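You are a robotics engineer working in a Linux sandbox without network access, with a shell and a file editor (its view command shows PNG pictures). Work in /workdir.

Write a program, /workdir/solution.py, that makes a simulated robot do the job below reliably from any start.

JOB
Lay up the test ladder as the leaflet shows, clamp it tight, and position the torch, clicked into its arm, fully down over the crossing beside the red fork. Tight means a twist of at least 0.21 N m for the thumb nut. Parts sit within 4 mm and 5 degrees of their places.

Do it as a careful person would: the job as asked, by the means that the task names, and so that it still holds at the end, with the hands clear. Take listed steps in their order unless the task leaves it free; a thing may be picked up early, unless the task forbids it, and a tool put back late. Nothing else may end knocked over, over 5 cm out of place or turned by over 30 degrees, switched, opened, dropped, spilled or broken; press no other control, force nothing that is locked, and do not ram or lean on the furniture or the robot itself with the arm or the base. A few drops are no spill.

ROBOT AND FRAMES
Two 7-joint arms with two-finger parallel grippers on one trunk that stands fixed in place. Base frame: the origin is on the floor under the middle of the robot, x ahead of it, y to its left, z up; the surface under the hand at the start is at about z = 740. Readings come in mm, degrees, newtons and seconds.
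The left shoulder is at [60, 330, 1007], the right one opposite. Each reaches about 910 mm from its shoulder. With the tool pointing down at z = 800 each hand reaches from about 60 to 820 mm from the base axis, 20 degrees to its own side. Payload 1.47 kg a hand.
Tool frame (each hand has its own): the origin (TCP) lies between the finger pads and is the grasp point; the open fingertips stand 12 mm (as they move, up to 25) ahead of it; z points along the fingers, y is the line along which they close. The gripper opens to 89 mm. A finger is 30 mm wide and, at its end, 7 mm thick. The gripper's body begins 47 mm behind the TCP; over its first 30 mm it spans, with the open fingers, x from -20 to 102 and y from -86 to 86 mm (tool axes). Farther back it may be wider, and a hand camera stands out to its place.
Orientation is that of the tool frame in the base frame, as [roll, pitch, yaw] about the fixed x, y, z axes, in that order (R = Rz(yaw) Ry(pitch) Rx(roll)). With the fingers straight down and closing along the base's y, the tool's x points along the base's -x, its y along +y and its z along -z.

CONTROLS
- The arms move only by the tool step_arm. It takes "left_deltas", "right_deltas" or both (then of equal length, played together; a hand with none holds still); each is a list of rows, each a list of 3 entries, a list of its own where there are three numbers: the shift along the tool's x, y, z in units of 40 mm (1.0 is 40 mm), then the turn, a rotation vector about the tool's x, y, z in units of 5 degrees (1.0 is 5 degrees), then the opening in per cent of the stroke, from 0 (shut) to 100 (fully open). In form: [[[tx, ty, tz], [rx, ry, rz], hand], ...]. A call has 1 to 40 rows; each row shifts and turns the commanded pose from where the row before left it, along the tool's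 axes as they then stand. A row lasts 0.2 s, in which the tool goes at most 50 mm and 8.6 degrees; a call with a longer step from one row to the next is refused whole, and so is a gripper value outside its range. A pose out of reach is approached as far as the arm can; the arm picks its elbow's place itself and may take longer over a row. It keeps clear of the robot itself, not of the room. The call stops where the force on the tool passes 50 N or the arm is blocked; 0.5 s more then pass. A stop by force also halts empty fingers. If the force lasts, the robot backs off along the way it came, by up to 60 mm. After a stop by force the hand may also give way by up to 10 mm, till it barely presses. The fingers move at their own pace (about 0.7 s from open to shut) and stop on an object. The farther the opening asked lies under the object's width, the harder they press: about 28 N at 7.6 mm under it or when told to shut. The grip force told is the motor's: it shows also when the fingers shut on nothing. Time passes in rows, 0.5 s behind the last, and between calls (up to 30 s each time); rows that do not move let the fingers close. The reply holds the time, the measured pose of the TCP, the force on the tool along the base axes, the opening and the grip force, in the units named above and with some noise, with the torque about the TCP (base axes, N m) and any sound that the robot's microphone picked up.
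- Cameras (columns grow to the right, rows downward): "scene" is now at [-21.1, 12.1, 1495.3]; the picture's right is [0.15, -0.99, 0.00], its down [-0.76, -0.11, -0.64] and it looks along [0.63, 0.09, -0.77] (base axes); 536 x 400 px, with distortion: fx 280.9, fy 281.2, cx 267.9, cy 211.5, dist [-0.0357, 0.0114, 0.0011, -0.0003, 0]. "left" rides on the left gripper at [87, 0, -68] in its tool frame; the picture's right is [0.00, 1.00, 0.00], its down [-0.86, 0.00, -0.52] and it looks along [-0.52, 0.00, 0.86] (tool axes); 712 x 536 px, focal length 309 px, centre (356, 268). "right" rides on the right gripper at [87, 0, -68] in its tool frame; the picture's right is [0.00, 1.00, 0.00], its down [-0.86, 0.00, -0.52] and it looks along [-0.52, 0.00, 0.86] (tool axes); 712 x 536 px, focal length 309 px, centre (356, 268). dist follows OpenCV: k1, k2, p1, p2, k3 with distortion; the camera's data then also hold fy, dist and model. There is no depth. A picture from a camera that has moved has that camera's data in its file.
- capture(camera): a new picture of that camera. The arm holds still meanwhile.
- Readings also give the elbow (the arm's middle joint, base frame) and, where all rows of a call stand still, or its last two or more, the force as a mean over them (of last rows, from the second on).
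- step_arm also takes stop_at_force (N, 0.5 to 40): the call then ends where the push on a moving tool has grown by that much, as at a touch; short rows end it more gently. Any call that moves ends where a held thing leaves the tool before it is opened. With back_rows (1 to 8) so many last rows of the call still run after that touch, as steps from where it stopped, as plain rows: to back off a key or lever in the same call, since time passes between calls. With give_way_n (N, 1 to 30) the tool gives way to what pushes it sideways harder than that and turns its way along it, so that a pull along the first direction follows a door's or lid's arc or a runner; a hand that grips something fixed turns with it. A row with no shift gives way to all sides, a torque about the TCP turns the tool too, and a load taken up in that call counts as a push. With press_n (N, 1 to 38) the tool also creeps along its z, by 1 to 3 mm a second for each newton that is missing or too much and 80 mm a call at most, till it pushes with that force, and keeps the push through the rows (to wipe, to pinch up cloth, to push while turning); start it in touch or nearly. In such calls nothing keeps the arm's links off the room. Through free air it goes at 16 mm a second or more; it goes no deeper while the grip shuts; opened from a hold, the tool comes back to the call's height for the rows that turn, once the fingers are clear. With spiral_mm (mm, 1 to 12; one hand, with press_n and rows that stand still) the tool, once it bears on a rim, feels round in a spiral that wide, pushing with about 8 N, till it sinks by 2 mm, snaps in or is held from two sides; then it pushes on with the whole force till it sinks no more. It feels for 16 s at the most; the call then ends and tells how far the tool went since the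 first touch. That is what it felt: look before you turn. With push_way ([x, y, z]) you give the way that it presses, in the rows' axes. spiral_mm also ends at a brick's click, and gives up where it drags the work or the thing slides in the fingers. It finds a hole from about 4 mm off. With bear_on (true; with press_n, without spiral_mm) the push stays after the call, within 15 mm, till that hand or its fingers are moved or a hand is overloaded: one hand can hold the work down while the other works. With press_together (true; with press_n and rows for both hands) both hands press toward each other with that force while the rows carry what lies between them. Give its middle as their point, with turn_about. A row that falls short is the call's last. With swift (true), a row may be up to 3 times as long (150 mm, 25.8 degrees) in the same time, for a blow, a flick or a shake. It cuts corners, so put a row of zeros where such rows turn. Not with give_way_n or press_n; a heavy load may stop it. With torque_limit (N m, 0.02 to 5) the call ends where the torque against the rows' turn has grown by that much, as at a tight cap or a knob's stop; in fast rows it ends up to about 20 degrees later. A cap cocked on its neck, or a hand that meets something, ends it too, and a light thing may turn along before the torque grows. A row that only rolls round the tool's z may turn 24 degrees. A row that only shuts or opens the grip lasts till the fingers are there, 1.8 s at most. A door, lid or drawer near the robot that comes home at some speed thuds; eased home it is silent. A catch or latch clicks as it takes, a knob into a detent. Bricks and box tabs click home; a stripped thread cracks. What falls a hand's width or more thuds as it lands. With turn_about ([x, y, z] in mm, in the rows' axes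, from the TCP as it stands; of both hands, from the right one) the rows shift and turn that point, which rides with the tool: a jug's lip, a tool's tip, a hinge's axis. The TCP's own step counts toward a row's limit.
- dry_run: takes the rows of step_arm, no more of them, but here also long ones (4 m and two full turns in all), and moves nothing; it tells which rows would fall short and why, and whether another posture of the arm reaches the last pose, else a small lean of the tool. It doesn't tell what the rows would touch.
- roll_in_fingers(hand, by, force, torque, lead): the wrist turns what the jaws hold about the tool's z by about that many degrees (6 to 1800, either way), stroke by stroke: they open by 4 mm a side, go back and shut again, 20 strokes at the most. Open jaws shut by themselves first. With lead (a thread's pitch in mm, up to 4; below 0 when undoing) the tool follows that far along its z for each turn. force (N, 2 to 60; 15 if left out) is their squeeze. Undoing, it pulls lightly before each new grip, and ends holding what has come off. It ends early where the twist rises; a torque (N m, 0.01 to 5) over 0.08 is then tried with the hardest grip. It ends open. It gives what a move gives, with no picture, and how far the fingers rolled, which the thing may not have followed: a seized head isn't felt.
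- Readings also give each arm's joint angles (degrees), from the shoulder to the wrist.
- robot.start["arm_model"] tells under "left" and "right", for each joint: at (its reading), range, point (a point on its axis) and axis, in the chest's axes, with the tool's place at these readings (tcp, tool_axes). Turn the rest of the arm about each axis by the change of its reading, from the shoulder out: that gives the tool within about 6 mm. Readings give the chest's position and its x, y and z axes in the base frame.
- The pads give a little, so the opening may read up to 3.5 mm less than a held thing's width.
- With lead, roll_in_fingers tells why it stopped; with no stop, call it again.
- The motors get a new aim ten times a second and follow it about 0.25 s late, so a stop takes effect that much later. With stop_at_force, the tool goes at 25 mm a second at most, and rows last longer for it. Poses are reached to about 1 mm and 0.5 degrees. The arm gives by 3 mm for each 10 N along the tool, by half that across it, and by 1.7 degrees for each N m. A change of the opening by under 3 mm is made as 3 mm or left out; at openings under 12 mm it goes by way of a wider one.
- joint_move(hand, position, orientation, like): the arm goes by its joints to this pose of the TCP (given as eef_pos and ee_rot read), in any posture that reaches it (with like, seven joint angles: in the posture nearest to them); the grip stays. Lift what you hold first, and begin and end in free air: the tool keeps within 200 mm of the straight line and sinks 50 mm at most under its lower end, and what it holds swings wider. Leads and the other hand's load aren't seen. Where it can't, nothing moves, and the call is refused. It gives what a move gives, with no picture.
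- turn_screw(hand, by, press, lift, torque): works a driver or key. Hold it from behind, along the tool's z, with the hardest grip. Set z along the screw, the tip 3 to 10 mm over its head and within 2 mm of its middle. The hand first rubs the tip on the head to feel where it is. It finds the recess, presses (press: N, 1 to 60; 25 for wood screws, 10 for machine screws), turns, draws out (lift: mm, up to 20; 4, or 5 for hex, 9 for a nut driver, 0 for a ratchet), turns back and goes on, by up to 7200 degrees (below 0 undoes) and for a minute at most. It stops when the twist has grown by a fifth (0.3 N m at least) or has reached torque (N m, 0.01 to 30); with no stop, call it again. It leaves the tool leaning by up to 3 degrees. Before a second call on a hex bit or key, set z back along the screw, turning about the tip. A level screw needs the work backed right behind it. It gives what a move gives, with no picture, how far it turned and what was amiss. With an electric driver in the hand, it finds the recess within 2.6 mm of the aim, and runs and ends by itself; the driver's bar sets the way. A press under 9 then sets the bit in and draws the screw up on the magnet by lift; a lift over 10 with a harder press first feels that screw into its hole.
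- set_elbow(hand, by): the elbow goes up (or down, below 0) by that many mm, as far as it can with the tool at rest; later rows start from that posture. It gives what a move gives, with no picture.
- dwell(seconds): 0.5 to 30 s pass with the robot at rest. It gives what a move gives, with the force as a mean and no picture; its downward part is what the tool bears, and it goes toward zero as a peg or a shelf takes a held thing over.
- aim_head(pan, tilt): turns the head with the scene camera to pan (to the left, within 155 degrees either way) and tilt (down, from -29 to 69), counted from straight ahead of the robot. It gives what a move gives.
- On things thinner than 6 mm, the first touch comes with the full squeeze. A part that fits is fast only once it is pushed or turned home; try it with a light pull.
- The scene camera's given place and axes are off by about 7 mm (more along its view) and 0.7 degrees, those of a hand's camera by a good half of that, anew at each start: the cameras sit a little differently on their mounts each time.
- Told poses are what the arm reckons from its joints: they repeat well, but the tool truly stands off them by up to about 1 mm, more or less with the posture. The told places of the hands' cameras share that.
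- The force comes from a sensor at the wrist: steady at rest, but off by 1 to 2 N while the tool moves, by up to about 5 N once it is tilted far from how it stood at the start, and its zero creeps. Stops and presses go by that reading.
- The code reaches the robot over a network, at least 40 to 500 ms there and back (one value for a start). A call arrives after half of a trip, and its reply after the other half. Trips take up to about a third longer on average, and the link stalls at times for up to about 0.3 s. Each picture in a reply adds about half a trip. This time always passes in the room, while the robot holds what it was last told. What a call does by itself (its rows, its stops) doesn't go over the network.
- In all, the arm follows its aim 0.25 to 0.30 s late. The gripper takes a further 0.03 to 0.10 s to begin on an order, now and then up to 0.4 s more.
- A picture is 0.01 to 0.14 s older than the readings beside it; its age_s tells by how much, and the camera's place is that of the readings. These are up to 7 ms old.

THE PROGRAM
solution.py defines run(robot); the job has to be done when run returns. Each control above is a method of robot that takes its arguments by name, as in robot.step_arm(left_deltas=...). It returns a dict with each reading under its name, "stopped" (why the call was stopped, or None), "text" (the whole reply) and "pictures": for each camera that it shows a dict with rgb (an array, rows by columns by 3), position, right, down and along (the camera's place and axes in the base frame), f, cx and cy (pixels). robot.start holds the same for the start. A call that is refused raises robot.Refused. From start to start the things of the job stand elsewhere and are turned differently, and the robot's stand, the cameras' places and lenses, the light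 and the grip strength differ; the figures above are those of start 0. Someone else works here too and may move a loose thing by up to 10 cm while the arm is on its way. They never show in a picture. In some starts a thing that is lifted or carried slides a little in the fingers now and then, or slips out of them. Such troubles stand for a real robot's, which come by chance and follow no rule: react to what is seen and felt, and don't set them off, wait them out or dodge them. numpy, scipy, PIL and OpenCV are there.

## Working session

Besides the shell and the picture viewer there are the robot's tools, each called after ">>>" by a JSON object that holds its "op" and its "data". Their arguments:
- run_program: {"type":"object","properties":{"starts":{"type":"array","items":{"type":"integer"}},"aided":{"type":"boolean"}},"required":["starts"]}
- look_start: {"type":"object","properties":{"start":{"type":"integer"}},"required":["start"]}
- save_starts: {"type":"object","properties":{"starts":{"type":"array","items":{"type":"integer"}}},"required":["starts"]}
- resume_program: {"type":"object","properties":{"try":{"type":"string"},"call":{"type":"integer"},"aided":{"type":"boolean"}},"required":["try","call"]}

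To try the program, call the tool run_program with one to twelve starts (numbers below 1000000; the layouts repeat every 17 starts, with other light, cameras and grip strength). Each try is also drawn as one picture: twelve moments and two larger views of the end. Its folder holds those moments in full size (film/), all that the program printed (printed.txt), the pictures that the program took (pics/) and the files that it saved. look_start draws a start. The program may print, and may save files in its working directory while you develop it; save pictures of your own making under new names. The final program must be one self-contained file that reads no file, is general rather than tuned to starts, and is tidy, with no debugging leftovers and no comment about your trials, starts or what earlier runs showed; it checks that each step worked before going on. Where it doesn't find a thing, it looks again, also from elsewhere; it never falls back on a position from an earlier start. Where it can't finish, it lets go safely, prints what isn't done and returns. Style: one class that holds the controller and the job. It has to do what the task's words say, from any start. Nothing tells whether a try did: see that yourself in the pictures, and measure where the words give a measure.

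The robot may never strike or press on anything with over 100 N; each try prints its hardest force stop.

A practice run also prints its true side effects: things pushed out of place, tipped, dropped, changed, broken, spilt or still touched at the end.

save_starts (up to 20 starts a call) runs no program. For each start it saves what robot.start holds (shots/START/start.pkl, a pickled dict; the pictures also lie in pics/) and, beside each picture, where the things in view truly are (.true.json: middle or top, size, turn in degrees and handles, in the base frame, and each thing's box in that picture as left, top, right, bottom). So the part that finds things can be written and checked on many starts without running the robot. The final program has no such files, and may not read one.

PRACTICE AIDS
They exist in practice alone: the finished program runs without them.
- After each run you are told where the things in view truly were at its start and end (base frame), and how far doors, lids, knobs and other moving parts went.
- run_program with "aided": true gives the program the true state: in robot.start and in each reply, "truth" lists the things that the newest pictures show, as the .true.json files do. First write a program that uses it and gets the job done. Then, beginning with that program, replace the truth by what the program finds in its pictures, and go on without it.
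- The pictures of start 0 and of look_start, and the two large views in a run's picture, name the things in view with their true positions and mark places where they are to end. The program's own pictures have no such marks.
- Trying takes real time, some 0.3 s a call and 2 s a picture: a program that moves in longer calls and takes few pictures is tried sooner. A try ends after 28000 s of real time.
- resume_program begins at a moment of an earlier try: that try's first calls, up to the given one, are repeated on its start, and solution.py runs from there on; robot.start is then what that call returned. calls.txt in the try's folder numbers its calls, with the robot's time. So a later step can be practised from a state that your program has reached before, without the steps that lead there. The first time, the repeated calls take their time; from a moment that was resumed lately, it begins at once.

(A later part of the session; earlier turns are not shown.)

```bash
cd /workdir; ls; wc -l src/*; cat build.sh; cat src/a1_head.py
```

```text
__pycache__
all7.sh
all9.sh
build.sh
cal1.py
cal2.py
cal8.pkl
data.py
dev.py
ds
ed.py
g2.py
geo.py
job.py
lay.py
lib0.py
lib1.py
mont.py
pics
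prep.py
runs
shots
sol_survey.py
solution.py
src
start0
t1.py
t10.py
t11.py
t2.py
t3.py
t4.py
t5.py
t6.py
t7.py
t8.py
t9.py
tr.py
v
views8.pkl
  278 src/a1_head.py
   53 src/a2_kinds.py
  100 src/a3_grips.py
  145 src/b1_view.py
  164 src/b2_colour.py
  245 src/c_move.py
  138 src/d_look.py
   12 src/e_survey.py
   86 src/f_find.py
  151 src/g_plan.py
 1372 total
cd /workdir; cat $(ls src/*.py | LC_ALL=C sort -V -t_ -k1,1) > job.py
"""Lay up the test ladder in its jig, clamp it, and set the torch over the marked crossing.

Lengths are in mm, angles in degrees, poses are 4x4 matrices. Unless a name says otherwise they
are in the jig frame: its origin lies under the middle of the two outer pin holes, x points from
the inner forks to the outer ones, and z is the height over the floor.

The hand cameras are first calibrated on the jig. Parts are found by colour and measured by fitting
their outlines to several pictures; grasps and paths are chosen against a solid model of the bench.
"""
from itertools import chain, islice, product, zip_longest
from types import SimpleNamespace as Record

import cv2
import numpy as np
from scipy.optimize import least_squares
from scipy.spatial import cKDTree
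from scipy.spatial.transform import Rotation

X, Y, Z = np.eye(3)
HANDS = ("left", "right")
STROKE = 88.9
CAMERA = np.array([87.0, 0.0, -68.0])
BENCH, PLATE = 740.0, 760.0
BENCH_X, BENCH_Y = (-209.0, 430.0), (-700.0, 690.0)
FENCE = 800.0
ARC_CENTRE = -471.2
FORK_ANGLES = (16.5, 11.0, 5.5, 0.0, -5.5, -11.0, -16.5)
RED_FORK = -11.0
MAST = np.array([60.0, -260.0])
HOLDER = np.array([139.5, -148.2])
GREEN, GREY, BLUE, RED, DARK, STEEL, OTHER = range(7)
USUAL_SHADES = {GREEN: (4.8, -0.28, -0.2), GREY: (5.13, -0.13, -0.11)}
CELL, HOVER = 4.0, 45.0
NEIGHBOURS = np.array([[(0, 0), (6, 0), (-6, 0), (0, 6), (0, -6)]])


# ---------------------------------------------------------------- poses and solids

def unit(vectors):
    return vectors / np.maximum(np.linalg.norm(vectors, axis=-1, keepdims=True), 1e-9)


def dot(first, second):
    return np.sum(first * second, axis=-1)


def ramp(values, zero, one):
    return np.clip((values - zero) / (one - zero), 0, 1)


def angle_between(first, second):
    return np.degrees(np.arccos(np.clip(dot(unit(first), unit(second)), -1, 1)))


def shift(x, y, z):
    pose = np.eye(4)
    pose[:3, 3] = x, y, z
    return pose


def turn(axis, angle=1.0):
    pose = np.eye(4)
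    pose[:3, :3] = Rotation.from_rotvec(np.asarray(axis, float) * angle, degrees=True).as_matrix()
    return pose


def swing(first, second):
    """The smallest turn that takes one direction to another."""
    across = np.cross(first, second)
    if np.linalg.norm(across) < 1e-6:
        across = np.cross(first, [0.6, 0.64, 0.48])
    return turn(unit(across), angle_between(first, second))


def turn_vector(pose):
    return Rotation.from_matrix(pose[..., :3, :3]).as_rotvec(degrees=True)


def apply(pose, points):
    return points @ pose[:3, :3].T + pose[:3, 3]


def on_arc(angle, radius, height):
    """The frame at this place on the jig's arcs, with x pointing outward."""
    return shift(ARC_CENTRE, 0, height) @ turn(Z, angle) @ shift(radius, 0, 0)


def taper(first, second, tint=OTHER):
    """The solid between two level rectangles, each given as (xs, ys, z)."""
    corners = [(x, y, z) for xs, ys, z in (first, second) for x in xs for y in ys]
    normals = unit(np.array([X, Y, Z, Y + Z, Y - Z]))
    return Record(corners=np.array(corners, float), normals=normals, tint=tint)


def block(xs, ys, zs, tint=OTHER):
    return taper((xs, ys, zs[0]), (xs, ys, zs[1]), tint)


def rod(radius, zs, tint=OTHER):
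    """A cylinder about the z axis, or a cone if two radii are given."""
    angles = np.linspace(0, 2 * np.pi, 24, endpoint=False)
    corners = [(r * np.cos(a), r * np.sin(a), z) for r, z in zip(np.broadcast_to(radius, 2), zs) for a in angles]
    return Record(corners=np.array(corners), normals=unit(np.array([X, Y, Z, X + Y, X - Y])), tint=tint)


def placed(pose, solids):
    return [Record(corners=apply(pose, s.corners), normals=s.normals @ pose[:3, :3].T, tint=s.tint) for s in solids]


def bent(radius, half_angle, count, make):
    """Solids along an arc that passes the origin along z and bulges toward x."""
    step = 2 * half_angle / count
    half = radius * np.tan(np.radians(step / 2))
    return [solid for k in range(count) for solid in
            placed(along_arc(radius, step * (k + 0.5) - half_angle), [make((-half, half))])]


def along_arc(radius, angle):
    return shift(-radius, 0, 0) @ turn(Y, -angle) @ shift(radius, 0, 0)


def skin(solids, spacing):
    """Points all over these solids."""
    points = []
    for solid in solids:
        if len(solid.corners) == 8:
            grid = solid.corners.reshape(2, 2, 2, 3)
        else:
            grid = solid.corners.reshape(2, -1, 3)[:, ::3]
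        for axis in range(3 if grid.ndim == 4 else 1):
            first, last = np.take(grid, 0, axis), np.take(grid, 1, axis)
            count = int(np.ceil(np.linalg.norm(last - first, axis=-1).max() / spacing)) + 1
            grid = np.linspace(first, last, count, axis=axis)
        outer = np.ones(grid.shape[:-1], bool)
        if grid.ndim == 4:
            outer[1:-1, 1:-1, 1:-1] = False
        points.append(grid[outer])
    return np.concatenate(points)


def bundle(solids):
    """Solids as arrays: each is the space between five pairs of planes."""
    spans = [solid.corners @ solid.normals.T for solid in solids]
    return Record(normals=np.array([solid.normals for solid in solids]),
                  near=np.array([span.min(0) for span in spans]), far=np.array([span.max(0) for span in spans]),
                  low=np.array([solid.corners.min(0) for solid in solids]),
                  high=np.array([solid.corners.max(0) for solid in solids]))


def clearance(points, world, enough=15.0):
    """The least distance from these points to the bundled solids, as far as it is under `enough`."""
    close = np.flatnonzero(np.all((world.low < points.max(0) + enough) & (world.high > points.min(0) - enough), 1))
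    if not len(close):
        return enough
    points = points[points[:, 2] < world.high[close, 2].max() + enough]
    pairs = np.ones((len(points), len(close)), bool)
    for axis in range(3):
        pairs &= points[:, axis, None] > world.low[close, axis] - enough
        pairs &= points[:, axis, None] < world.high[close, axis] + enough
    point, solid = np.nonzero(pairs)
    solid = close[solid]
    along = np.einsum("ij,ikj->ik", points[point], world.normals[solid])
    return np.maximum(along - world.far[solid], world.near[solid] - along).max(1).min(initial=enough)


def hit_depths(origin, rays, solid):
    """How far along each ray the solid begins; infinite for a miss."""
    spans, rates = solid.normals @ (solid.corners - origin).T, solid.normals @ rays.T
    rates[np.abs(rates) < 1e-9] = 1e-9
    first, second = spans.min(1, keepdims=True) / rates, spans.max(1, keepdims=True) / rates
    enter, leave = np.minimum(first, second).max(0), np.maximum(first, second).min(0)
    return np.where((enter < leave) & (enter > 0), enter, np.inf)


# ---------------------------------------------------------------- what things look like

def fingertip(gap):
    """How far the fingertips stand ahead of the TCP."""
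    return np.sqrt(55.0 ** 2 - (gap / 2 - 9) ** 2) - 29.6


def finger_solids(gap):
    tip, inner = fingertip(gap), gap / 2
    return [solid for side in (0, 180) for solid in placed(turn(Z, side), [
        block((-15, 15), (inner, inner + 7), (tip - 7.5, tip)),
        block((-15, 15), (inner, inner + 13.7), (tip - 41, tip - 7.5))])]


def linkage_solids(gap):
    tip, inner = fingertip(gap), gap / 2
    knee_y, knee_z = 56 + 0.39 * gap, tip - 61 - 0.25 * gap
    return [solid for side in (0, 180) for solid in placed(turn(Z, side), [
        taper(((-15, 15), (inner + 2, inner + 17), tip - 40), ((-15, 15), (inner + 2, knee_y), knee_z)),
        taper(((-10, 10), (40, knee_y), knee_z), ((-10, 10), (40, 58), -92))])]


HAND_BODY = [taper(((-25, 25), (-58, 58), -44), ((-42, 42), (-54, 54), -150)),
             block((-43, 43), (-58, 58), (-190, -150)), block((-60, -30), (-22, 22), (-122, -78)),
             block((72, 118), (-21, 21), (-103, -58)), block((35, 80), (-9, 9), (-132, -82))]
PLATE_SOLID = block((-139.3, 91), (-210, 210), (BENCH, PLATE), GREY)
RAIL_SOLID = block((120.5, 161), (-179.5, 205.3), (BENCH, 757.7), BLUE)
HOLES = [on_arc(angle, radius, PLATE) for angle in (13.75, -13.75) for radius in (485, 425)]
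STUDS = [on_arc(angle, 455, 0) for angle in (21, -21)]


def ground_height(xs, ys):
    heights = np.full(np.shape(xs), BENCH)
    for solid in (PLATE_SOLID, RAIL_SOLID):
        low, high = solid.corners.min(0), solid.corners.max(0)
        heights = np.where((xs > low[0]) & (xs < high[0]) & (ys > low[1]) & (ys < high[1]), high[2], heights)
    return heights


def fixture_solids():
    """Everything on the bench that stays where it is."""
    solids = [block(BENCH_X, BENCH_Y, (BENCH - 40, BENCH), GREEN), PLATE_SOLID, RAIL_SOLID,
              block((15, 105), (-310, -210), (BENCH, PLATE), GREY),
              block((-139, -119), (-94, 96), (BENCH, PLATE + 0.1), DARK)]
    for angle, (radius, flip) in product(FORK_ANGLES, ((522, 0), (388, 180))):
        tint = RED if (angle, radius) == (RED_FORK, 522) else DARK
        solids += placed(on_arc(angle, radius, PLATE) @ turn(Z, flip), [
            block((0, 12), (5, 10.5), (0, 26), tint), block((0, 12), (-10.5, -5), (0, 26), tint),
            block((12, 17.5), (-10.5, 10.5), (0, 26), tint)])
    for side in (1, -1):
        for radius in (513.2, 396.8):
            solids += placed(on_arc(13.75 * side, radius, PLATE), [block((-5.2, 5.2), (-7, 7), (0, 14), DARK)])
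        for radius in (500, 410):
            solids += placed(on_arc(20.2 * side, radius, PLATE), [block((-8, 8), (0, 10 * side), (0, 14), DARK)])
        for x in (77, -125):
            solids += placed(shift(x, 196 * side, PLATE), [rod(9, (0, 7), STEEL)])
    for stud in STUDS:
        solids += placed(stud, [rod(10, (PLATE, 782), DARK), rod(4, (782, 805), STEEL)])
    for y in (-15, -71):
        solids += placed(shift(140, y, 0), [rod(3, (758, 768), STEEL)])
    solids += placed(shift(*HOLDER, 0), [rod(17, (756, 840), DARK)])
    solids += [block((x - 8, x + 8), (224, 425), (BENCH, 752), DARK) for x in (-132.5, -2.5, 127.5)]
    solids += [block((-184, 86), (y - 8, y + 8), (BENCH, 752), DARK) for y in (-367.5, -447.5)]
    return solids + placed(shift(*MAST, 0), [rod(35, (PLATE, 766), DARK), rod(26, (766, 787), RED)])


def ring_pose(angle, slide):
    """The top of the torch ring, with the mast swung clockwise by `angle` and the boom drawn out by `slide`."""
    return shift(*MAST, 0) @ turn(Z, -angle) @ shift(-103 - slide, -38, 903)


def stand_setting(point):
    """The angle and slide that bring the ring over a point."""
    x, y = point[:2] - MAST
    reach = np.sqrt(x * x + y * y - 38 ** 2)
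    return np.array([np.degrees(np.arctan2(y, -x) + np.arctan2(38, reach)), reach - 103])


def stand_solids(angle, slide):
    """The mast with its carriage, boom and ring."""
    solids = [block((-14, 14), (-14, 14), (787, 946), STEEL), block((-18, 18), (-18, 18), (820, 828), DARK),
              block((-17, 17), (-17, 17), (946, 951), DARK), block((-20, 20), (-53, 19), (868, 914), RED)]
    solids += placed(shift(0, -38, 0), [rod(11, (914, 950), DARK)])
    solids += placed(shift(-slide, -38, 0), [block((-86, 126), (-10, 10), (881, 901), STEEL),
                                             block((126, 132), (-13, 13), (878, 904), DARK)])
    solids += placed(shift(-103 - slide, -38, 0), [rod(19, (879, 903), DARK)])
    return placed(shift(*MAST, 0) @ turn(Z, -angle), solids)


def leaflet_solids(pose, half_width=210):
    """The leaflet on its stand, from the middle of its lower edge."""
    return placed(pose @ turn(Y, 30), [block((0, 60), (-half_width, half_width), (-10, 305))])


def other_hand(hand):
    return HANDS[hand == "left"]


LOOKING_TURNS = [(turn(Z, toward) @ turn(Y, lean) @ turn(Z, yaw - toward) @ turn(Y, 180))[:3, :3]
                 for lean, toward in [(0, 0), *product((18, 36), range(0, 360, 45))] for yaw in range(0, 360, 20)]
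SEARCH_PLACES = ((330, -330, 0), (560, -100, 35), (100, -560, -35))
SURVEY_PLACES = ((-150, 0, 750), (-30, 400, 750), (170, 330, 750), (170, 80, 750), (170, -170, 750), (160, -370, 750),
                 (-90, -380, 750), (*HOLDER, 905))
FURTHER_PLACES = [(x, y, 750) for x in (-120, 30, 200) for y in (-560, -400, -240, -70, 90, 250, 410, 570)]
```

```bash
cd /workdir; cat src/a2_kinds.py src/a3_grips.py
```

```text
# ---------------------------------------------------------------- the loose parts

LYING = turn(X, 90)


def make_kind(name, colour, solids, half, shown=None, bend=1e5, sunk=-np.inf, grain=2.5, **traits):
    """A kind of part. Its z axis runs along it, `half` each way, and `shown` are the solids that have its colour.

    What is below `sunk` may stand in a hole.
    """
    points = skin(solids, 4)
    return Record(name=name, colour=colour, solids=solids, half=half, shown=shown or solids, bend=bend, grain=grain,
                  points=points, body=points[points[:, 2] > sunk], **traits)


def along(kind, distance):
    return along_arc(kind.bend, np.degrees(distance / kind.bend))


def spine(kind, distances):
    angles = np.asarray(distances) / kind.bend
    return kind.bend * np.column_stack([np.cos(angles) - 1, 0 * angles, np.sin(angles)])


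def make_bar(name, colour, radius):
    return make_kind(name, colour, bent(radius, 20, 10, lambda zs: rod(7, zs)), radius * np.radians(20), bend=radius,
                     grain=5, headings=range(0, 360, 3))


def tipped(angle, height, count):
    """Poses over the origin, with the axis this far from upright toward all sides."""
    return [shift(0, 0, height) @ turn(Z, 360 * k / count) @ turn(Y, angle) for k in range(count)]


PIN = make_kind("pin", "brass", [rod((4, 5), (-23, -20)), rod(5, (-20, -7)), rod(7, (-7, 15)), rod((7, 4), (15, 23))], 23,
                sunk=-6, grain=2,
                likely=tipped(0, 23, 1) + tipped(0, 7, 1) + tipped(90, 7, 8) + tipped(49, 18, 6) + tipped(180, 23, 1))
NUT = make_kind("nut", "brass", [rod(8.5, (-8.5, -3.5)), rod(14.2, (-3.5, 8.5))], 8.5,
                likely=tipped(0, 8.5, 1) + tipped(180, 8.5, 1) + tipped(50, 13, 5) + tipped(90, 14, 6) + tipped(130, 13, 5))
RUNG = make_kind("rung", "silver", [rod(4, (-77.5, 77.5))], 77.5, grain=2, headings=range(0, 180, 3))
LONG_BAR, SHORT_BAR = make_bar("long bar", "rust", 500), make_bar("short bar", "dark", 410)
STRAP = make_kind("strap", "blue", bent(455, 21, 10, lambda zs: block((-11.5, 11.5), (-5, 5), zs)) + [
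    solid for angle in (21, -21) for solid in placed(along_arc(455, angle) @ turn(X, 90), [rod(11.5, (-5, 5))])],
    178, bend=455, grain=4, headings=range(0, 360, 3))
TORCH_NOZZLE, TORCH_GRIP = [rod((8.5, 10), (-65, -58)), rod(10, (-58, -24))], [rod(14, (7, 61)), rod((14, 10), (61, 65))]
TORCH = make_kind("torch", "red", [rod(1, (-75.5, -65)), *TORCH_NOZZLE, rod(10, (-24, 2)), rod(16.5, (2, 7)), *TORCH_GRIP,
                                   rod(6.5, (65, 75.5))], 75.5, TORCH_NOZZLE + TORCH_GRIP, sunk=3, headings=range(0, 360, 10))
LEAFLET = make_kind("leaflet", "plate", placed(turn(Y, 30), [block((-2, 60), (-228, 228), (0, 305))]), 0,
                    placed(turn(Y, 30), [block((0, 1), (y, y + 140), (0, 90)) for y in (-210, -70, 70)]), grain=6)
STOCK = ((TORCH, 1), (STRAP, 1), (LONG_BAR, 1), (SHORT_BAR, 1), (RUNG, 7), (NUT, 2), (PIN, 4))
IN_HOLDER = shift(*HOLDER, 837.5)


def style(side, leans, depths, places, rolls=(0,), edges=(0,)):
    """Grips that come from one side of a part: 0 is its top end, 90 across it. The first value in each list is the best.

    They lean away from that side, overreach the point held by a depth, hold that point at a place along the part,
    are rolled about the part, and have it toward an edge of the fingers.
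    """
    for lean, depth, place, roll, edge, flip in product(leans, depths, places, rolls, edges, (0, 180)):
        sine, cosine = abs(np.sin(np.radians(lean))), np.cos(np.radians(lean))
        inset = min(15.0, depth / (2 * sine + 1e-6)) + edge
        behind = (depth - inset * sine) / cosine
        if abs(15 - inset) < 13.4 and behind > 1.2:
            yield Record(turn=turn(Z, roll) @ turn(Y, 180 + side + lean), flip=turn(Z, flip), place=place,
                         across=np.copysign(1, lean) * (15 - inset), behind=behind,
                         cost=0.15 * abs(lean) + 2 * max(0, depths[0] - depth) + 0.2 * abs(place - places[0])
                         + 0.1 * abs(roll - rolls[0]) + 0.8 * abs(edge))


def equip(kind, width, gaps, lift, drops, symmetries, rests, *styles):
    """Give a kind of part what is needed to handle it.

    It is `width` wide between the fingers, which come at it open by one of `gaps`. It is free of any seat after
    a rise of `lift`, and may be let go one of `drops` over its own. `rests` are the ways it can be set down.
    """
    grips, body = list(chain(*styles)), bundle(HAND_BODY)
    tools = np.array([along(kind, grip.place) @ grip.turn @ shift(grip.across, 0, grip.behind - fingertip(width)) @ grip.flip
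                      for grip in grips])
    fitting = [clearance(apply(np.linalg.inv(tool), kind.points), body) > 5 for tool in tools]
    vars(kind).update(width=width, gaps=gaps, lift=lift, drops=drops, symmetries=np.array(symmetries), rests=rests,
                      grips=tools[fitting], grip_costs=np.array([grip.cost for grip in grips])[fitting])


def both_ways(*values):
    return [0, *values, *(-value for value in values)]


def flat_rests(height, count):
    return [shift(0, 0, height) @ turn(Z, 30 * k) @ LYING for k in range(count)]


SPINS = [turn(Z, angle) for angle in (*range(0, 360, 15), 5, -5, 10, -10)]
FLIPS = [np.eye(4), turn(X, 180)]
equip(PIN, 14, (26, 20), 20, (0, 4, 7), SPINS, tipped(0, 23, 1) + tipped(90, 7, 8),
      style(0, (0, 12, 24, 36, 48), (10, 5.5), (7,), edges=both_ways(8)),
      style(90, (0, -14, -28, -36, -45, -54, -62, 20, 36, 54), (6.8, 4.5), (5, 9, 1)))
equip(NUT, 28.8, (42, 35), 16, (0, 3), SPINS, tipped(0, 8.5, 1) + tipped(90, 15.5, 8),
      style(0, (0, 8, 16, 26), (6, 3.5), (2.5,), edges=both_ways(9)), style(0, (36, 45, 54, 62), (10.5, 6), (2.5,), edges=both_ways(3.5)),
      style(180, (0, 20, 36, 48, 56, 62), (8,), (0,), edges=(0, 2, 3.5)), style(90, both_ways(12, 25), (8, 4), (2.5,), edges=both_ways(9)))
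equip(RUNG, 8, (22, 15), 16, (0, 3, 6), [flip @ spin for flip in FLIPS for spin in SPINS], flat_rests(4, 6),
      style(90, (0, 15, 28, 40), (7, 3.8, 2.3), both_ways(20, 40, 58)))
for bar in (LONG_BAR, SHORT_BAR):
    equip(bar, 14.5, (28, 20), 34, (0, 3, 6), FLIPS, flat_rests(7, 12),
          style(90, both_ways(12, 24), (6, 4, 2.5), both_ways(24, 48), [90 + roll for roll in both_ways(9, 17, 25)]))
equip(STRAP, 23, (36, 30), 27, (0, 3, 6), FLIPS, flat_rests(5, 12), style(90, both_ways(12, 24), (4.5, 2.5), both_ways(24, 48), (90,)))
equip(TORCH, 28.5, (44, 37), 86, (0,), SPINS, tipped(92, 14.5, 12),
      style(0, (0, 10, 20, 30), (16,), (46,)), style(90, (0, -20, -36, -45, -54, 20), (12,), (28, 42)))

CROSSING = on_arc(RED_FORK, 500, 0)[:3, 3]
LAYERS = ((PIN, [hole @ shift(0, 0, 7) for hole in HOLES]),
          (LONG_BAR, [on_arc(0, 500, 767) @ LYING]), (SHORT_BAR, [on_arc(0, 410, 767) @ LYING]),
          (RUNG, [on_arc(angle, 455, 778) @ turn(Z, 90) @ LYING for angle in FORK_ANGLES]),
          (STRAP, [on_arc(0, 455, 787) @ LYING]), (NUT, [stud @ shift(0, 0, 800.5) for stud in STUDS]))


def raised(height, pose):
    return shift(0, 0, height) @ pose


def squared(kind, pose):
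    """The same place of a round part, spun so that its x axis is as upright as it can be."""
    if kind.bend < 1e5:
        return pose
    return pose @ turn(Z, np.degrees(np.arctan2(pose[2, 1], pose[2, 0])))


def misplacement(kind, pose, goal):
    """How far the ends and the middle of a part lie from where they would be at the goal."""
    points = spine(kind, np.array([-1, 0, 1]) * max(kind.half, 23))
    return min(np.linalg.norm(apply(pose, points) - apply(goal @ flip, points), axis=1).max()
               for flip in FLIPS[:1 if kind.colour in ("brass", "red") else 2])


def tidy_poses(kind, pose):
    """Poses near this one in which such a part rests squarely, each with the ways in which it may still be adjusted."""
    x, y = pose[:2, 3]
    sideways, level = (9, 9, 0.1, 0.1, 0.1, 0.1), (9, 0.1, 9, 0.1, 9, 0.1)
    if kind.colour == "brass":
        return [(shift(x, y, ground_height(x, y)) @ rest, sideways) for rest in kind.likely[:2]]
    if kind is TORCH:
        return [(IN_HOLDER, (1, 1, 0.1, 0.1, 0.1, 0.1))]
    flat = turn(Z, np.degrees(np.arctan2(pose[0, 2], -pose[1, 2]))) @ LYING
    poses = [shift(x, y, height + kind.rests[0][2, 3]) @ flat @ roll for height in (BENCH, 752) for roll in (np.eye(4), turn(Z, 180))]
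    return [(tidy, level) for tidy in poses[::2 if kind is RUNG else 1] if misplacement(kind, pose, tidy) < 5]


def over_ladder(points):
    """Whether any of these points lies where the ladder is built."""
    radii, angles = np.hypot(points[:, 0] - ARC_CENTRE, points[:, 1]), np.arctan2(points[:, 1], points[:, 0] - ARC_CENTRE)
    return bool(np.any((radii > 374) & (radii < 536) & (np.abs(angles) < np.radians(24.5))))
```

```bash
cd /workdir; cat src/c_move.py src/d_look.py
```

```text
# ---------------------------------------------------------------- the robot at work

class LadderJob:
    """The controller of both arms and the job that they do."""

    def __init__(self, robot):
        self.robot, self.readings = robot, robot.start
        chest = np.array(robot.start["chest position"])
        self.shoulders = {hand: chest + robot.start["arm_model"][hand]["point"][0] for hand in HANDS}
        self.aims = {hand: self.told_pose(hand) for hand in HANDS}
        self.gaps = {hand: STROKE for hand in HANDS}
        self.jig = {hand: np.eye(4) for hand in HANDS}
        self.mounts = {hand: np.eye(4) for hand in HANDS}
        self.balances = {hand: np.zeros(3) for hand in HANDS}
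        self.hands, self.parked, self.parts = list(HANDS), set(), []
        self.fixtures, self.stand = fixture_solids(), stand_solids(0, 0)
        self.leaflet = leaflet_solids(shift(205, 60, BENCH), 330)
        self.skins, self.failures, self.load = {}, [], None

    # ------------------------------------------------------------ moving

    def call(self, control, **arguments):
        self.readings = getattr(self.robot, control)(**arguments)
        return self.readings["stopped"]

    def told_pose(self, hand):
        """The tool's pose in the base frame."""
        pose = shift(*self.readings[hand + "_eef_pos"])
        pose[:3, :3] = Rotation.from_euler("xyz", self.readings[hand + "_ee_rot"], degrees=True).as_matrix()
        return pose

    def pose(self, hand):
        return np.linalg.inv(self.jig[hand]) @ self.told_pose(hand)

    def aim(self, hand):
        return np.linalg.inv(self.jig[hand]) @ self.aims[hand]

    def gap(self, hand):
        return self.readings[hand + "_finger_gap"]

    def shoulder(self, hand):
        return apply(np.linalg.inv(self.jig[hand]), self.shoulders[hand])

    def wrist_angle(self, hand):
        """The last joint's angle, counted about the way back along the tool."""
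        model = self.robot.start["arm_model"][hand]
        return -self.readings[hand + "_joint angles"][6] * np.sign(np.dot(model["axis"][6], model["tool_axes"][2]))

    def posture(self, hand, poses):
        """How an arm with its elbow up would stand at these poses, and how near it is to its limits."""
        shoulder = self.shoulder(hand)
        across, along = poses[..., :3, 0], poses[..., :3, 2]
        forearm = behind = poses[..., :3, 3] - 247 * along - shoulder
        for _ in range(4):
            out = unit(forearm - dot(forearm, along)[..., None] * along)
            wrist = behind - 76 * out
            span = np.linalg.norm(wrist, axis=-1, keepdims=True)
            line = wrist / span
            up = unit(Z - line * line[..., 2:])
            bend = np.arccos(np.clip((span ** 2 + 351.2 ** 2 - 297.7 ** 2) / (702.4 * span), -1, 1)) + np.radians(12.75)
            forearm = np.cos(bend) * line - np.sin(bend) * up
        span, elbow = span[..., 0], wrist - 351.2 * forearm
        back, free = -dot(elbow[..., :2], unit(wrist[..., :2])), FENCE - shoulder[1]
        roll = np.degrees(np.arctan2(dot(np.cross(across, out), along), dot(out, across)))
        twist, pitch = angle_between(np.cross(forearm, along), np.cross(up, line)), angle_between(forearm, along)
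        strain = np.max([ramp(span, 600, 646), ramp(span, 290, 220), ramp(abs(roll), 120, 166),
                         ramp(twist, 60, 110), ramp(pitch, 30, 12), ramp(pitch, 130, 160),
                         ramp(back, free - 160, free - 90)], 0)
        return Record(strain=strain, roll=roll, wrist=wrist + shoulder, forearm=forearm)

    def leg(self, hand, start, end, roll, step=38.0):
        """Poses from start to end that keep the last joint, now at `roll`, within its range; and its last angle."""
        lean = swing(start[:3, 2], end[:3, 2])
        spin = turn_vector(np.linalg.inv(lean @ start) @ end)[2]
        wanted = float(self.posture(hand, end).roll)
        if abs(wanted - roll + spin) > 200:
            spin -= 360 * np.sign(wanted - roll + spin)
        lean, shoulder = turn_vector(lean), self.shoulder(hand)[:2]
        track = np.linspace(start[:3, 3], end[:3, 3], 40)
        if np.linalg.norm(end[:2, 3] - start[:2, 3]) > 150:
            radii = np.linspace(*(np.linalg.norm(pose[:2, 3] - shoulder) for pose in (start, end)), 40)
            track[:, :2] = shoulder + unit(track[:, :2] - shoulder) * radii[:, None]
        marks = np.concatenate([[0], np.cumsum(np.linalg.norm(np.diff(track, axis=0), axis=1) + 1e-9)])
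        count = int(np.ceil(max(marks[-1] / step, np.hypot(np.linalg.norm(lean), spin) / 6.6, 1)))
        shares = np.arange(1, count + 1)[:, None] / count
        shares = (shares + shares ** 2 * (3 - 2 * shares)) / 2
        poses = np.tile(np.eye(4), (count, 1, 1))
        poses[:, :3, :3] = (Rotation.from_rotvec(shares * lean, degrees=True).as_matrix() @ start[:3, :3]
                            @ Rotation.from_rotvec(shares * spin * Z, degrees=True).as_matrix())
        poses[:, :3, 3] = np.column_stack([np.interp(shares[:, 0] * marks[-1], marks, line) for line in track.T])
        return poses, wanted

    def path(self, hand, start, stops, step=38.0):
        roll, poses = float(self.posture(hand, start).roll), []
        if np.allclose(start, self.aim(hand), atol=0.01):
            roll += 360 * round((self.wrist_angle(hand) - roll) / 360)
        for stop in stops:
            leg, roll = self.leg(hand, start, stop, roll, step)
            poses, start = poses + list(leg), stop
        return np.array(poses)

    def rows(self, hand, poses):
        steps = np.linalg.inv([self.aim(hand), *poses[:-1]]) @ poses
        opening = float(np.clip(100 * self.gaps[hand] / STROKE, 0, 100))
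        return [[(step[:3, 3] / 40).tolist(), (spin / 5).tolist(), opening] for step, spin in zip(steps, turn_vector(steps))]

    def play(self, hand, poses, **options):
        """Run the tool through these poses; tells why it stopped, if it did."""
        self.parked.discard(hand)
        rows, stopped = self.rows(hand, poses), None
        while rows and not stopped:
            stopped, rows = self.call("step_arm", **{hand + "_deltas": rows[:40]}, **options), rows[40:]
        self.aims[hand] = self.jig[hand] @ poses[-1]
        miss = np.linalg.inv(poses[-1]) @ self.pose(hand)
        if stopped or "press_n" in options or np.linalg.norm(miss[:3, 3]) > 1.6 or np.linalg.norm(turn_vector(miss)) > 1.0:
            self.aims[hand] = self.told_pose(hand)
        return stopped

    def move(self, hand, *stops, step=38.0):
        """Go through free air."""
        stopped = self.play(hand, np.array([*self.path(hand, self.aim(hand), stops, step), stops[-1]]))
        if stopped:
            raise RuntimeError(f"the {hand} hand was stopped: {stopped}")
        miss = np.linalg.inv(stops[-1]) @ self.pose(hand)
        if np.linalg.norm(miss[:3, 3]) > 8 or np.linalg.norm(turn_vector(miss)) > 4:
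            raise RuntimeError(f"the {hand} hand fell short of its goal")

    def raise_elbow(self, hand):
        """Undo the twist that the shoulder gathers from move to move."""
        if abs(self.readings[hand + "_joint angles"][2]) > 30:
            self.call("set_elbow", hand=hand, by=150)
            self.aims[hand] = self.told_pose(hand)

    def feel(self, hand, goal, force=4.5):
        """Go slowly toward the goal till something is touched; tells how far short of it the tool stands."""
        short = np.inf
        for step in (4.0, 2.0, 2.0):
            stopped = self.play(hand, self.path(hand, self.aim(hand), [goal], step), stop_at_force=force)
            if stopped and "as much as was asked" not in stopped:
                raise RuntimeError(f"the {hand} hand was stopped: {stopped}")
            before, short = short, float(np.linalg.norm(self.pose(hand)[:3, 3] - goal[:3, 3]))
            if not stopped or short < 2.5 or short > before - 3:
                break
        return short

    def press(self, hand, force, **options):
        """Push straight down; tells how that ended."""
        way = (-Z @ self.aim(hand)[:3, :3]).tolist()
        stopped = self.play(hand, np.array([self.aim(hand)] * 4), press_n=force, push_way=way, **options)
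        return stopped or ""

    def set_gap(self, hand, gap):
        self.gaps[hand] = gap
        self.play(hand, np.array([self.aim(hand)] * 2))

    # ------------------------------------------------------------ keeping clear

    def loose_solids(self, *left_out):
        return [solid for part in self.parts if not any(part is other for other in left_out)
                for solid in placed(part.pose, part.kind.solids)]

    def world(self, *left_out):
        """All known solids but those of the parts left out."""
        return bundle(self.fixtures + self.stand + self.leaflet + self.loose_solids(*left_out))

    def hand_points(self, gap):
        gap = round(gap)
        if gap not in self.skins:
            self.skins[gap] = np.concatenate(
                [skin(finger_solids(gap), 4), skin(linkage_solids(gap), 8), skin(HAND_BODY, 14)])
        return self.skins[gap]

    def hand_corners(self, gap):
        return np.concatenate([solid.corners for solid in finger_solids(gap) + linkage_solids(gap) + HAND_BODY])

    def rooms(self, hand, poses, points, world):
        """Pose by pose, the clearance of these points of the tool and of the wrist."""
        arm = self.posture(hand, poses)
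        for pose, wrist, forearm in zip(poses, arm.wrist, arm.forearm):
            balls = np.array([apply(pose, -220 * Z), apply(pose, -255 * Z), wrist, wrist - 70 * forearm, wrist - 140 * forearm])
            yield min(clearance(apply(pose, points), world), clearance(balls, world, 70) - 55)

    def clear(self, hand, poses, points, world, needed):
        return all(room >= need for room, need in zip(self.rooms(hand, poses, points, world), np.broadcast_to(needed, len(poses))))

    def route(self, hand, start, end, points, world, carrying=False):
        """The stops of a low, clear way between two poses, or None."""
        shoulder = self.shoulder(hand)
        at_start, at_end = self.rooms(hand, np.array([start, end]), points, world)
        allowed = max(0.999, self.posture(hand, start).strain + 0.01)
        detours = product((0, 30, 60, 100, 140, 190, 250), (0, 60, 130, 200), (0, 70), (0, 70))
        for detour in [None, *sorted(detours, key=lambda detour: np.dot(detour, (1, 0.4, 1.5, 1.5)))]:
            stops = [end]
            if detour:
                rise, pull, *backs = detour
                first, last = (pose @ shift(0, 0, -back) for pose, back in zip((start, end), backs))
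                high = [first.copy(), last.copy()]
                for stop in high:
                    nearest = min(stop[0, 3], -140) if carrying else -np.inf
                    stop[:2, 3] += pull * unit(shoulder[:2] - stop[:2, 3])
                    stop[0, 3], stop[2, 3] = max(stop[0, 3], nearest), max(first[2, 3], last[2, 3]) + rise
                stops = [start, first, *high, last, end]
                stops = [stop for before, stop in zip(stops, stops[1:]) if not np.allclose(before, stop)] or [end]
            poses = self.path(hand, start, stops, 18.0)
            growth = 1.2 * np.arange(len(poses)) - 1.5
            needed = np.minimum(np.minimum(at_start + growth, at_end + growth[::-1]), 12)
            if self.posture(hand, poses).strain.max() <= allowed and self.clear(hand, poses, points, world, needed):
                return stops
        return None

    def in_reach(self, hand, stops):
        poses = self.path(hand, self.aim(hand), stops)
        poses = poses[np.unique(np.linspace(0, len(poses) - 1, 40).round().astype(int))]
        return "every row is in reach" in self.robot.dry_run(**{hand + "_deltas": self.rows(hand, poses)})

    def way_to(self, hand, goal):
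        """A clear way for the hand and what it holds that the arm can follow, or None."""
        points = self.hand_points(max(self.gap(hand), self.gaps[hand]))
        if self.load:
            points = np.concatenate([points, apply(self.load.held, self.load.kind.points)])
        stops = self.route(hand, self.aim(hand), goal, points, self.world(), bool(self.load))
        return stops if stops and self.in_reach(hand, stops) else None

    def travel(self, hand, goal):
        self.park(other_hand(hand))
        stops = self.way_to(hand, goal)
        if stops is None:
            raise RuntimeError(f"the {hand} hand has no clear way")
        self.move(hand, *stops)
        self.raise_elbow(hand)

    def park(self, hand):
        """Take an idle hand up and aside, out of the other's way."""
        if hand in self.parked:
            return
        side, shoulder = (1 if hand == "left" else -1), self.shoulder(hand)
        heading = side * max(12.0, np.degrees(np.arctan2(620 - side * shoulder[1], -shoulder[0])))
        goal = shift(*shoulder[:2], 1060) @ turn(Z, heading) @ shift(410, 0, 0) @ turn(Z, 100 * side) @ turn(Y, 180)
        self.gaps[hand] = STROKE if self.gaps[hand] == 0 else self.gaps[hand]
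        stops = self.route(hand, self.aim(hand), goal, self.hand_points(self.gaps[hand]), self.world())
        self.move(hand, *(stops or [shift(0, 0, 80) @ self.aim(hand), goal]))
        self.raise_elbow(hand)
        self.parked.add(hand)

    # ------------------------------------------------------------ looking

    def look(self, hand):
        view = make_view(self.robot.capture(camera=hand)["pictures"][hand])
        view.hand, view.gap, view.tool = hand, self.gap(hand), self.told_pose(hand)
        return self.prepare(view)

    def prepare(self, view):
        """Give a view its calibrated pose, what the fixtures would look like in it, and its colour balance."""
        to_jig = np.linalg.inv(self.jig[view.hand])
        view.pose = to_jig @ view.told @ self.mounts[view.hand]
        hand = placed(to_jig @ view.tool, finger_solids(view.gap) + linkage_solids(view.gap) + HAND_BODY[:1])
        depth, tint = render(view, self.fixtures + self.stand + self.leaflet + hand)
        view.depth, view.tint = view.bare = cv2.erode(depth, np.ones((3, 3))), tint
        view.maps = {}
        balance = colour_balance(view)
        view.balance = self.balances[view.hand] = self.balances[view.hand] if balance is None else balance
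        return view

    def viewpoints(self, hand, target, distance, direction=-Z, insist=1.0, apart_from=(), roll=None):
        """Tool poses from which the hand's camera sees the target, the handiest first.

        The camera should look along `direction`, and from another side than the places in `apart_from`.
        """
        here = self.aim(hand)
        turns = np.array([here[:3, :3], *LOOKING_TURNS])[:, None]
        rays = np.array([unit(np.array([-np.tan(back), np.tan(side), 1]))
                         for back, side in product(np.radians([4, 18, 32]), np.radians([0, -22, 22]))])
        sights = np.einsum("tsij,sj->tsi", turns, rays)
        poses = np.tile(np.eye(4), (*sights.shape[:2], 1, 1))
        poses[..., :3, :3], poses[..., :3, 3] = turns, target - distance * sights - turns @ CAMERA
        poses, sights = poses.reshape(-1, 4, 4), sights.reshape(-1, 3)
        arm = self.posture(hand, poses)
        costs = (insist * angle_between(sights, direction) + 0.25 * angle_between(poses[:, :3, 2], -Z) + 30 * arm.strain
                 + 0.04 * np.linalg.norm(poses[:, :3, 3] - here[:3, 3], axis=1)
                 + np.tile(np.abs(rays[:, 1]), len(turns)) * 12)
        if roll is None:
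            costs += 0.1 * abs(arm.roll - self.wrist_angle(hand)) + 0.15 * angle_between(poses[:, :3, 2], here[:3, 2])
        else:
            costs += 0.6 * abs(arm.roll - roll)
        for camera in apart_from:
            costs += 3 * np.maximum(0, 30 - angle_between(sights, target - camera))
        world, points = self.world(), self.hand_points(max(self.gap(hand), self.gaps[hand]))
        walls = bundle(self.fixtures + self.stand + self.leaflet)
        for k in np.argsort(costs):
            if arm.strain[k] < 0.9 and poses[k, 2, 3] > 840 and self.clear(hand, poses[k:k + 1], points, world, 14) \
                    and clearance(target - np.outer(np.arange(25, distance, 6), sights[k]), walls, 5) > 2:
                yield poses[k]

    def look_at(self, hand, target, distance, **wishes):
        """Take a picture of the target; None if this hand cannot."""
        self.park(other_hand(hand))
        for pose in islice(self.viewpoints(hand, np.asarray(target, float), distance, **wishes), 6):
            stops = self.way_to(hand, pose)
            if stops:
                self.move(hand, *stops)
                self.raise_elbow(hand)
                return self.look(hand)
        return None

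    def nearest_hands(self, point):
        return sorted(self.hands, key=lambda hand: np.linalg.norm(point - self.shoulder(hand)))

    # ------------------------------------------------------------ the jig and the cameras

    def calibrate(self, hand, views, reaches):
        """Fit the jig's pose and the camera's mount to the plate, the rail and the holes; tells how well they fit."""
        landmarks = [([PLATE_SOLID], "plate", 9, 0.5), ([RAIL_SOLID], "rail", 9, 0.5)]
        landmarks += [(placed(hole, [rod(5.5, (-0.1, 0))]), "hole", 3, 1.0) for hole in HOLES]
        jig = self.jig[hand]
        centre = shift(0, 0, PLATE)
        spread = np.array([30, 30, 2, 0.15, 0.15, 5, 4, 4, 4, 0.4, 0.4, 0.4])

        def settle(values):
            self.jig[hand] = jig @ centre @ shift(*values[:3]) @ turn(values[3:6]) @ np.linalg.inv(centre)
            self.mounts[hand] = shift(*values[6:9]) @ turn(values[9:])
            for view in views:
                view.pose = np.linalg.inv(self.jig[hand]) @ view.told @ self.mounts[hand]

        def misfits(values):
            settle(values)
            return np.concatenate([weight * edges.strength * dot(project(view, edges.points)[0] - edges.pixels, edges.normals)
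                                   for view, edges, weight in found] + [2 * values / spread])

        values = np.concatenate([np.zeros(6), self.mounts[hand][:3, 3], turn_vector(self.mounts[hand])])
        for reach in reaches:
            found = [(view, find_edges(view, solids, colour, reach, spacing), weight)
                     for view in map(self.prepare, views) for solids, colour, spacing, weight in landmarks]
            values = least_squares(misfits, values, loss="soft_l1", f_scale=reach / 6, x_scale=spread, max_nfev=12).x
            settle(values)
        for view in views:
            self.prepare(view)
        return support([edges for _, edges, _ in found])

    def find_jig(self):
        pictures = self.robot.start["pictures"]
        for attempt in range(len(SEARCH_PLACES) + 1):
            views = {name: make_view(picture) for name, picture in pictures.items()}
            for score, pose in sorted((match_jig(view) for view in views.values()), key=lambda match: -match[0]):
                for hand in sorted(HANDS, key=lambda hand: np.linalg.norm(views[hand].told[:2, 3] - pose[:2, 3])):
                    view = views[hand]
                    view.hand, view.gap, view.tool = hand, self.gap(hand), self.told_pose(hand)
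                    self.jig[hand], self.mounts[hand] = pose, np.eye(4)
                    if score > 0.35 and self.calibrate(hand, [view], (14, 9, 5, 3)) > 0.55:
                        self.jig[other_hand(hand)], self.mounts[other_hand(hand)] = self.jig[hand], np.eye(4)
                        return
            if attempt < len(SEARCH_PLACES):
                pictures = self.look_around(*SEARCH_PLACES[attempt])
        raise RuntimeError("the jig was not found")

    def look_around(self, left, right, pan):
        """Pictures of all cameras, with the hands held high at these places across the robot."""
        for hand, across in zip(HANDS, (left, right)):
            self.jig[hand] = np.eye(4)
            self.move(hand, shift(380, across, 1100) @ turn(Z, 60 if hand == "left" else -60) @ turn(Y, 180))
        self.call("aim_head", pan=pan, tilt=52)
        return {name: self.robot.capture(camera=name)["pictures"][name] for name in ("scene", *HANDS)}

    def calibrate_hands(self):
        """Let each hand that reaches the jig look at it from all round; returns the pictures."""
        centre, views = np.array([-29.0, 0.0, PLATE]), []
        self.hands = [hand for hand in self.nearest_hands(centre)
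                      if np.linalg.norm((centre - self.shoulder(hand))[:2]) < 800]
        for hand in self.hands[::-1]:
            side, own = np.sign(self.wrist_angle(hand)), []
            for roll, lean in ((130, 20), (65, 0), (0, 20), (-65, 0), (-130, 20)):
                direction = turn(Z, 1.4 * roll)[:3, :3] @ turn(Y, lean)[:3, :3] @ -Z
                view = self.look_at(hand, centre, 235, direction=direction, insist=0.3, roll=side * roll,
                                    apart_from=[view.pose[:3, 3] for view in own[-1:]])
                own += [view] if view else []
            if len(own) < 3 or self.calibrate(hand, own, (14, 8, 4, 3)) < 0.6:
                self.hands.remove(hand)
            else:
                views += own
        if not self.hands:
            raise RuntimeError("no hand could measure the jig")
        return views
```

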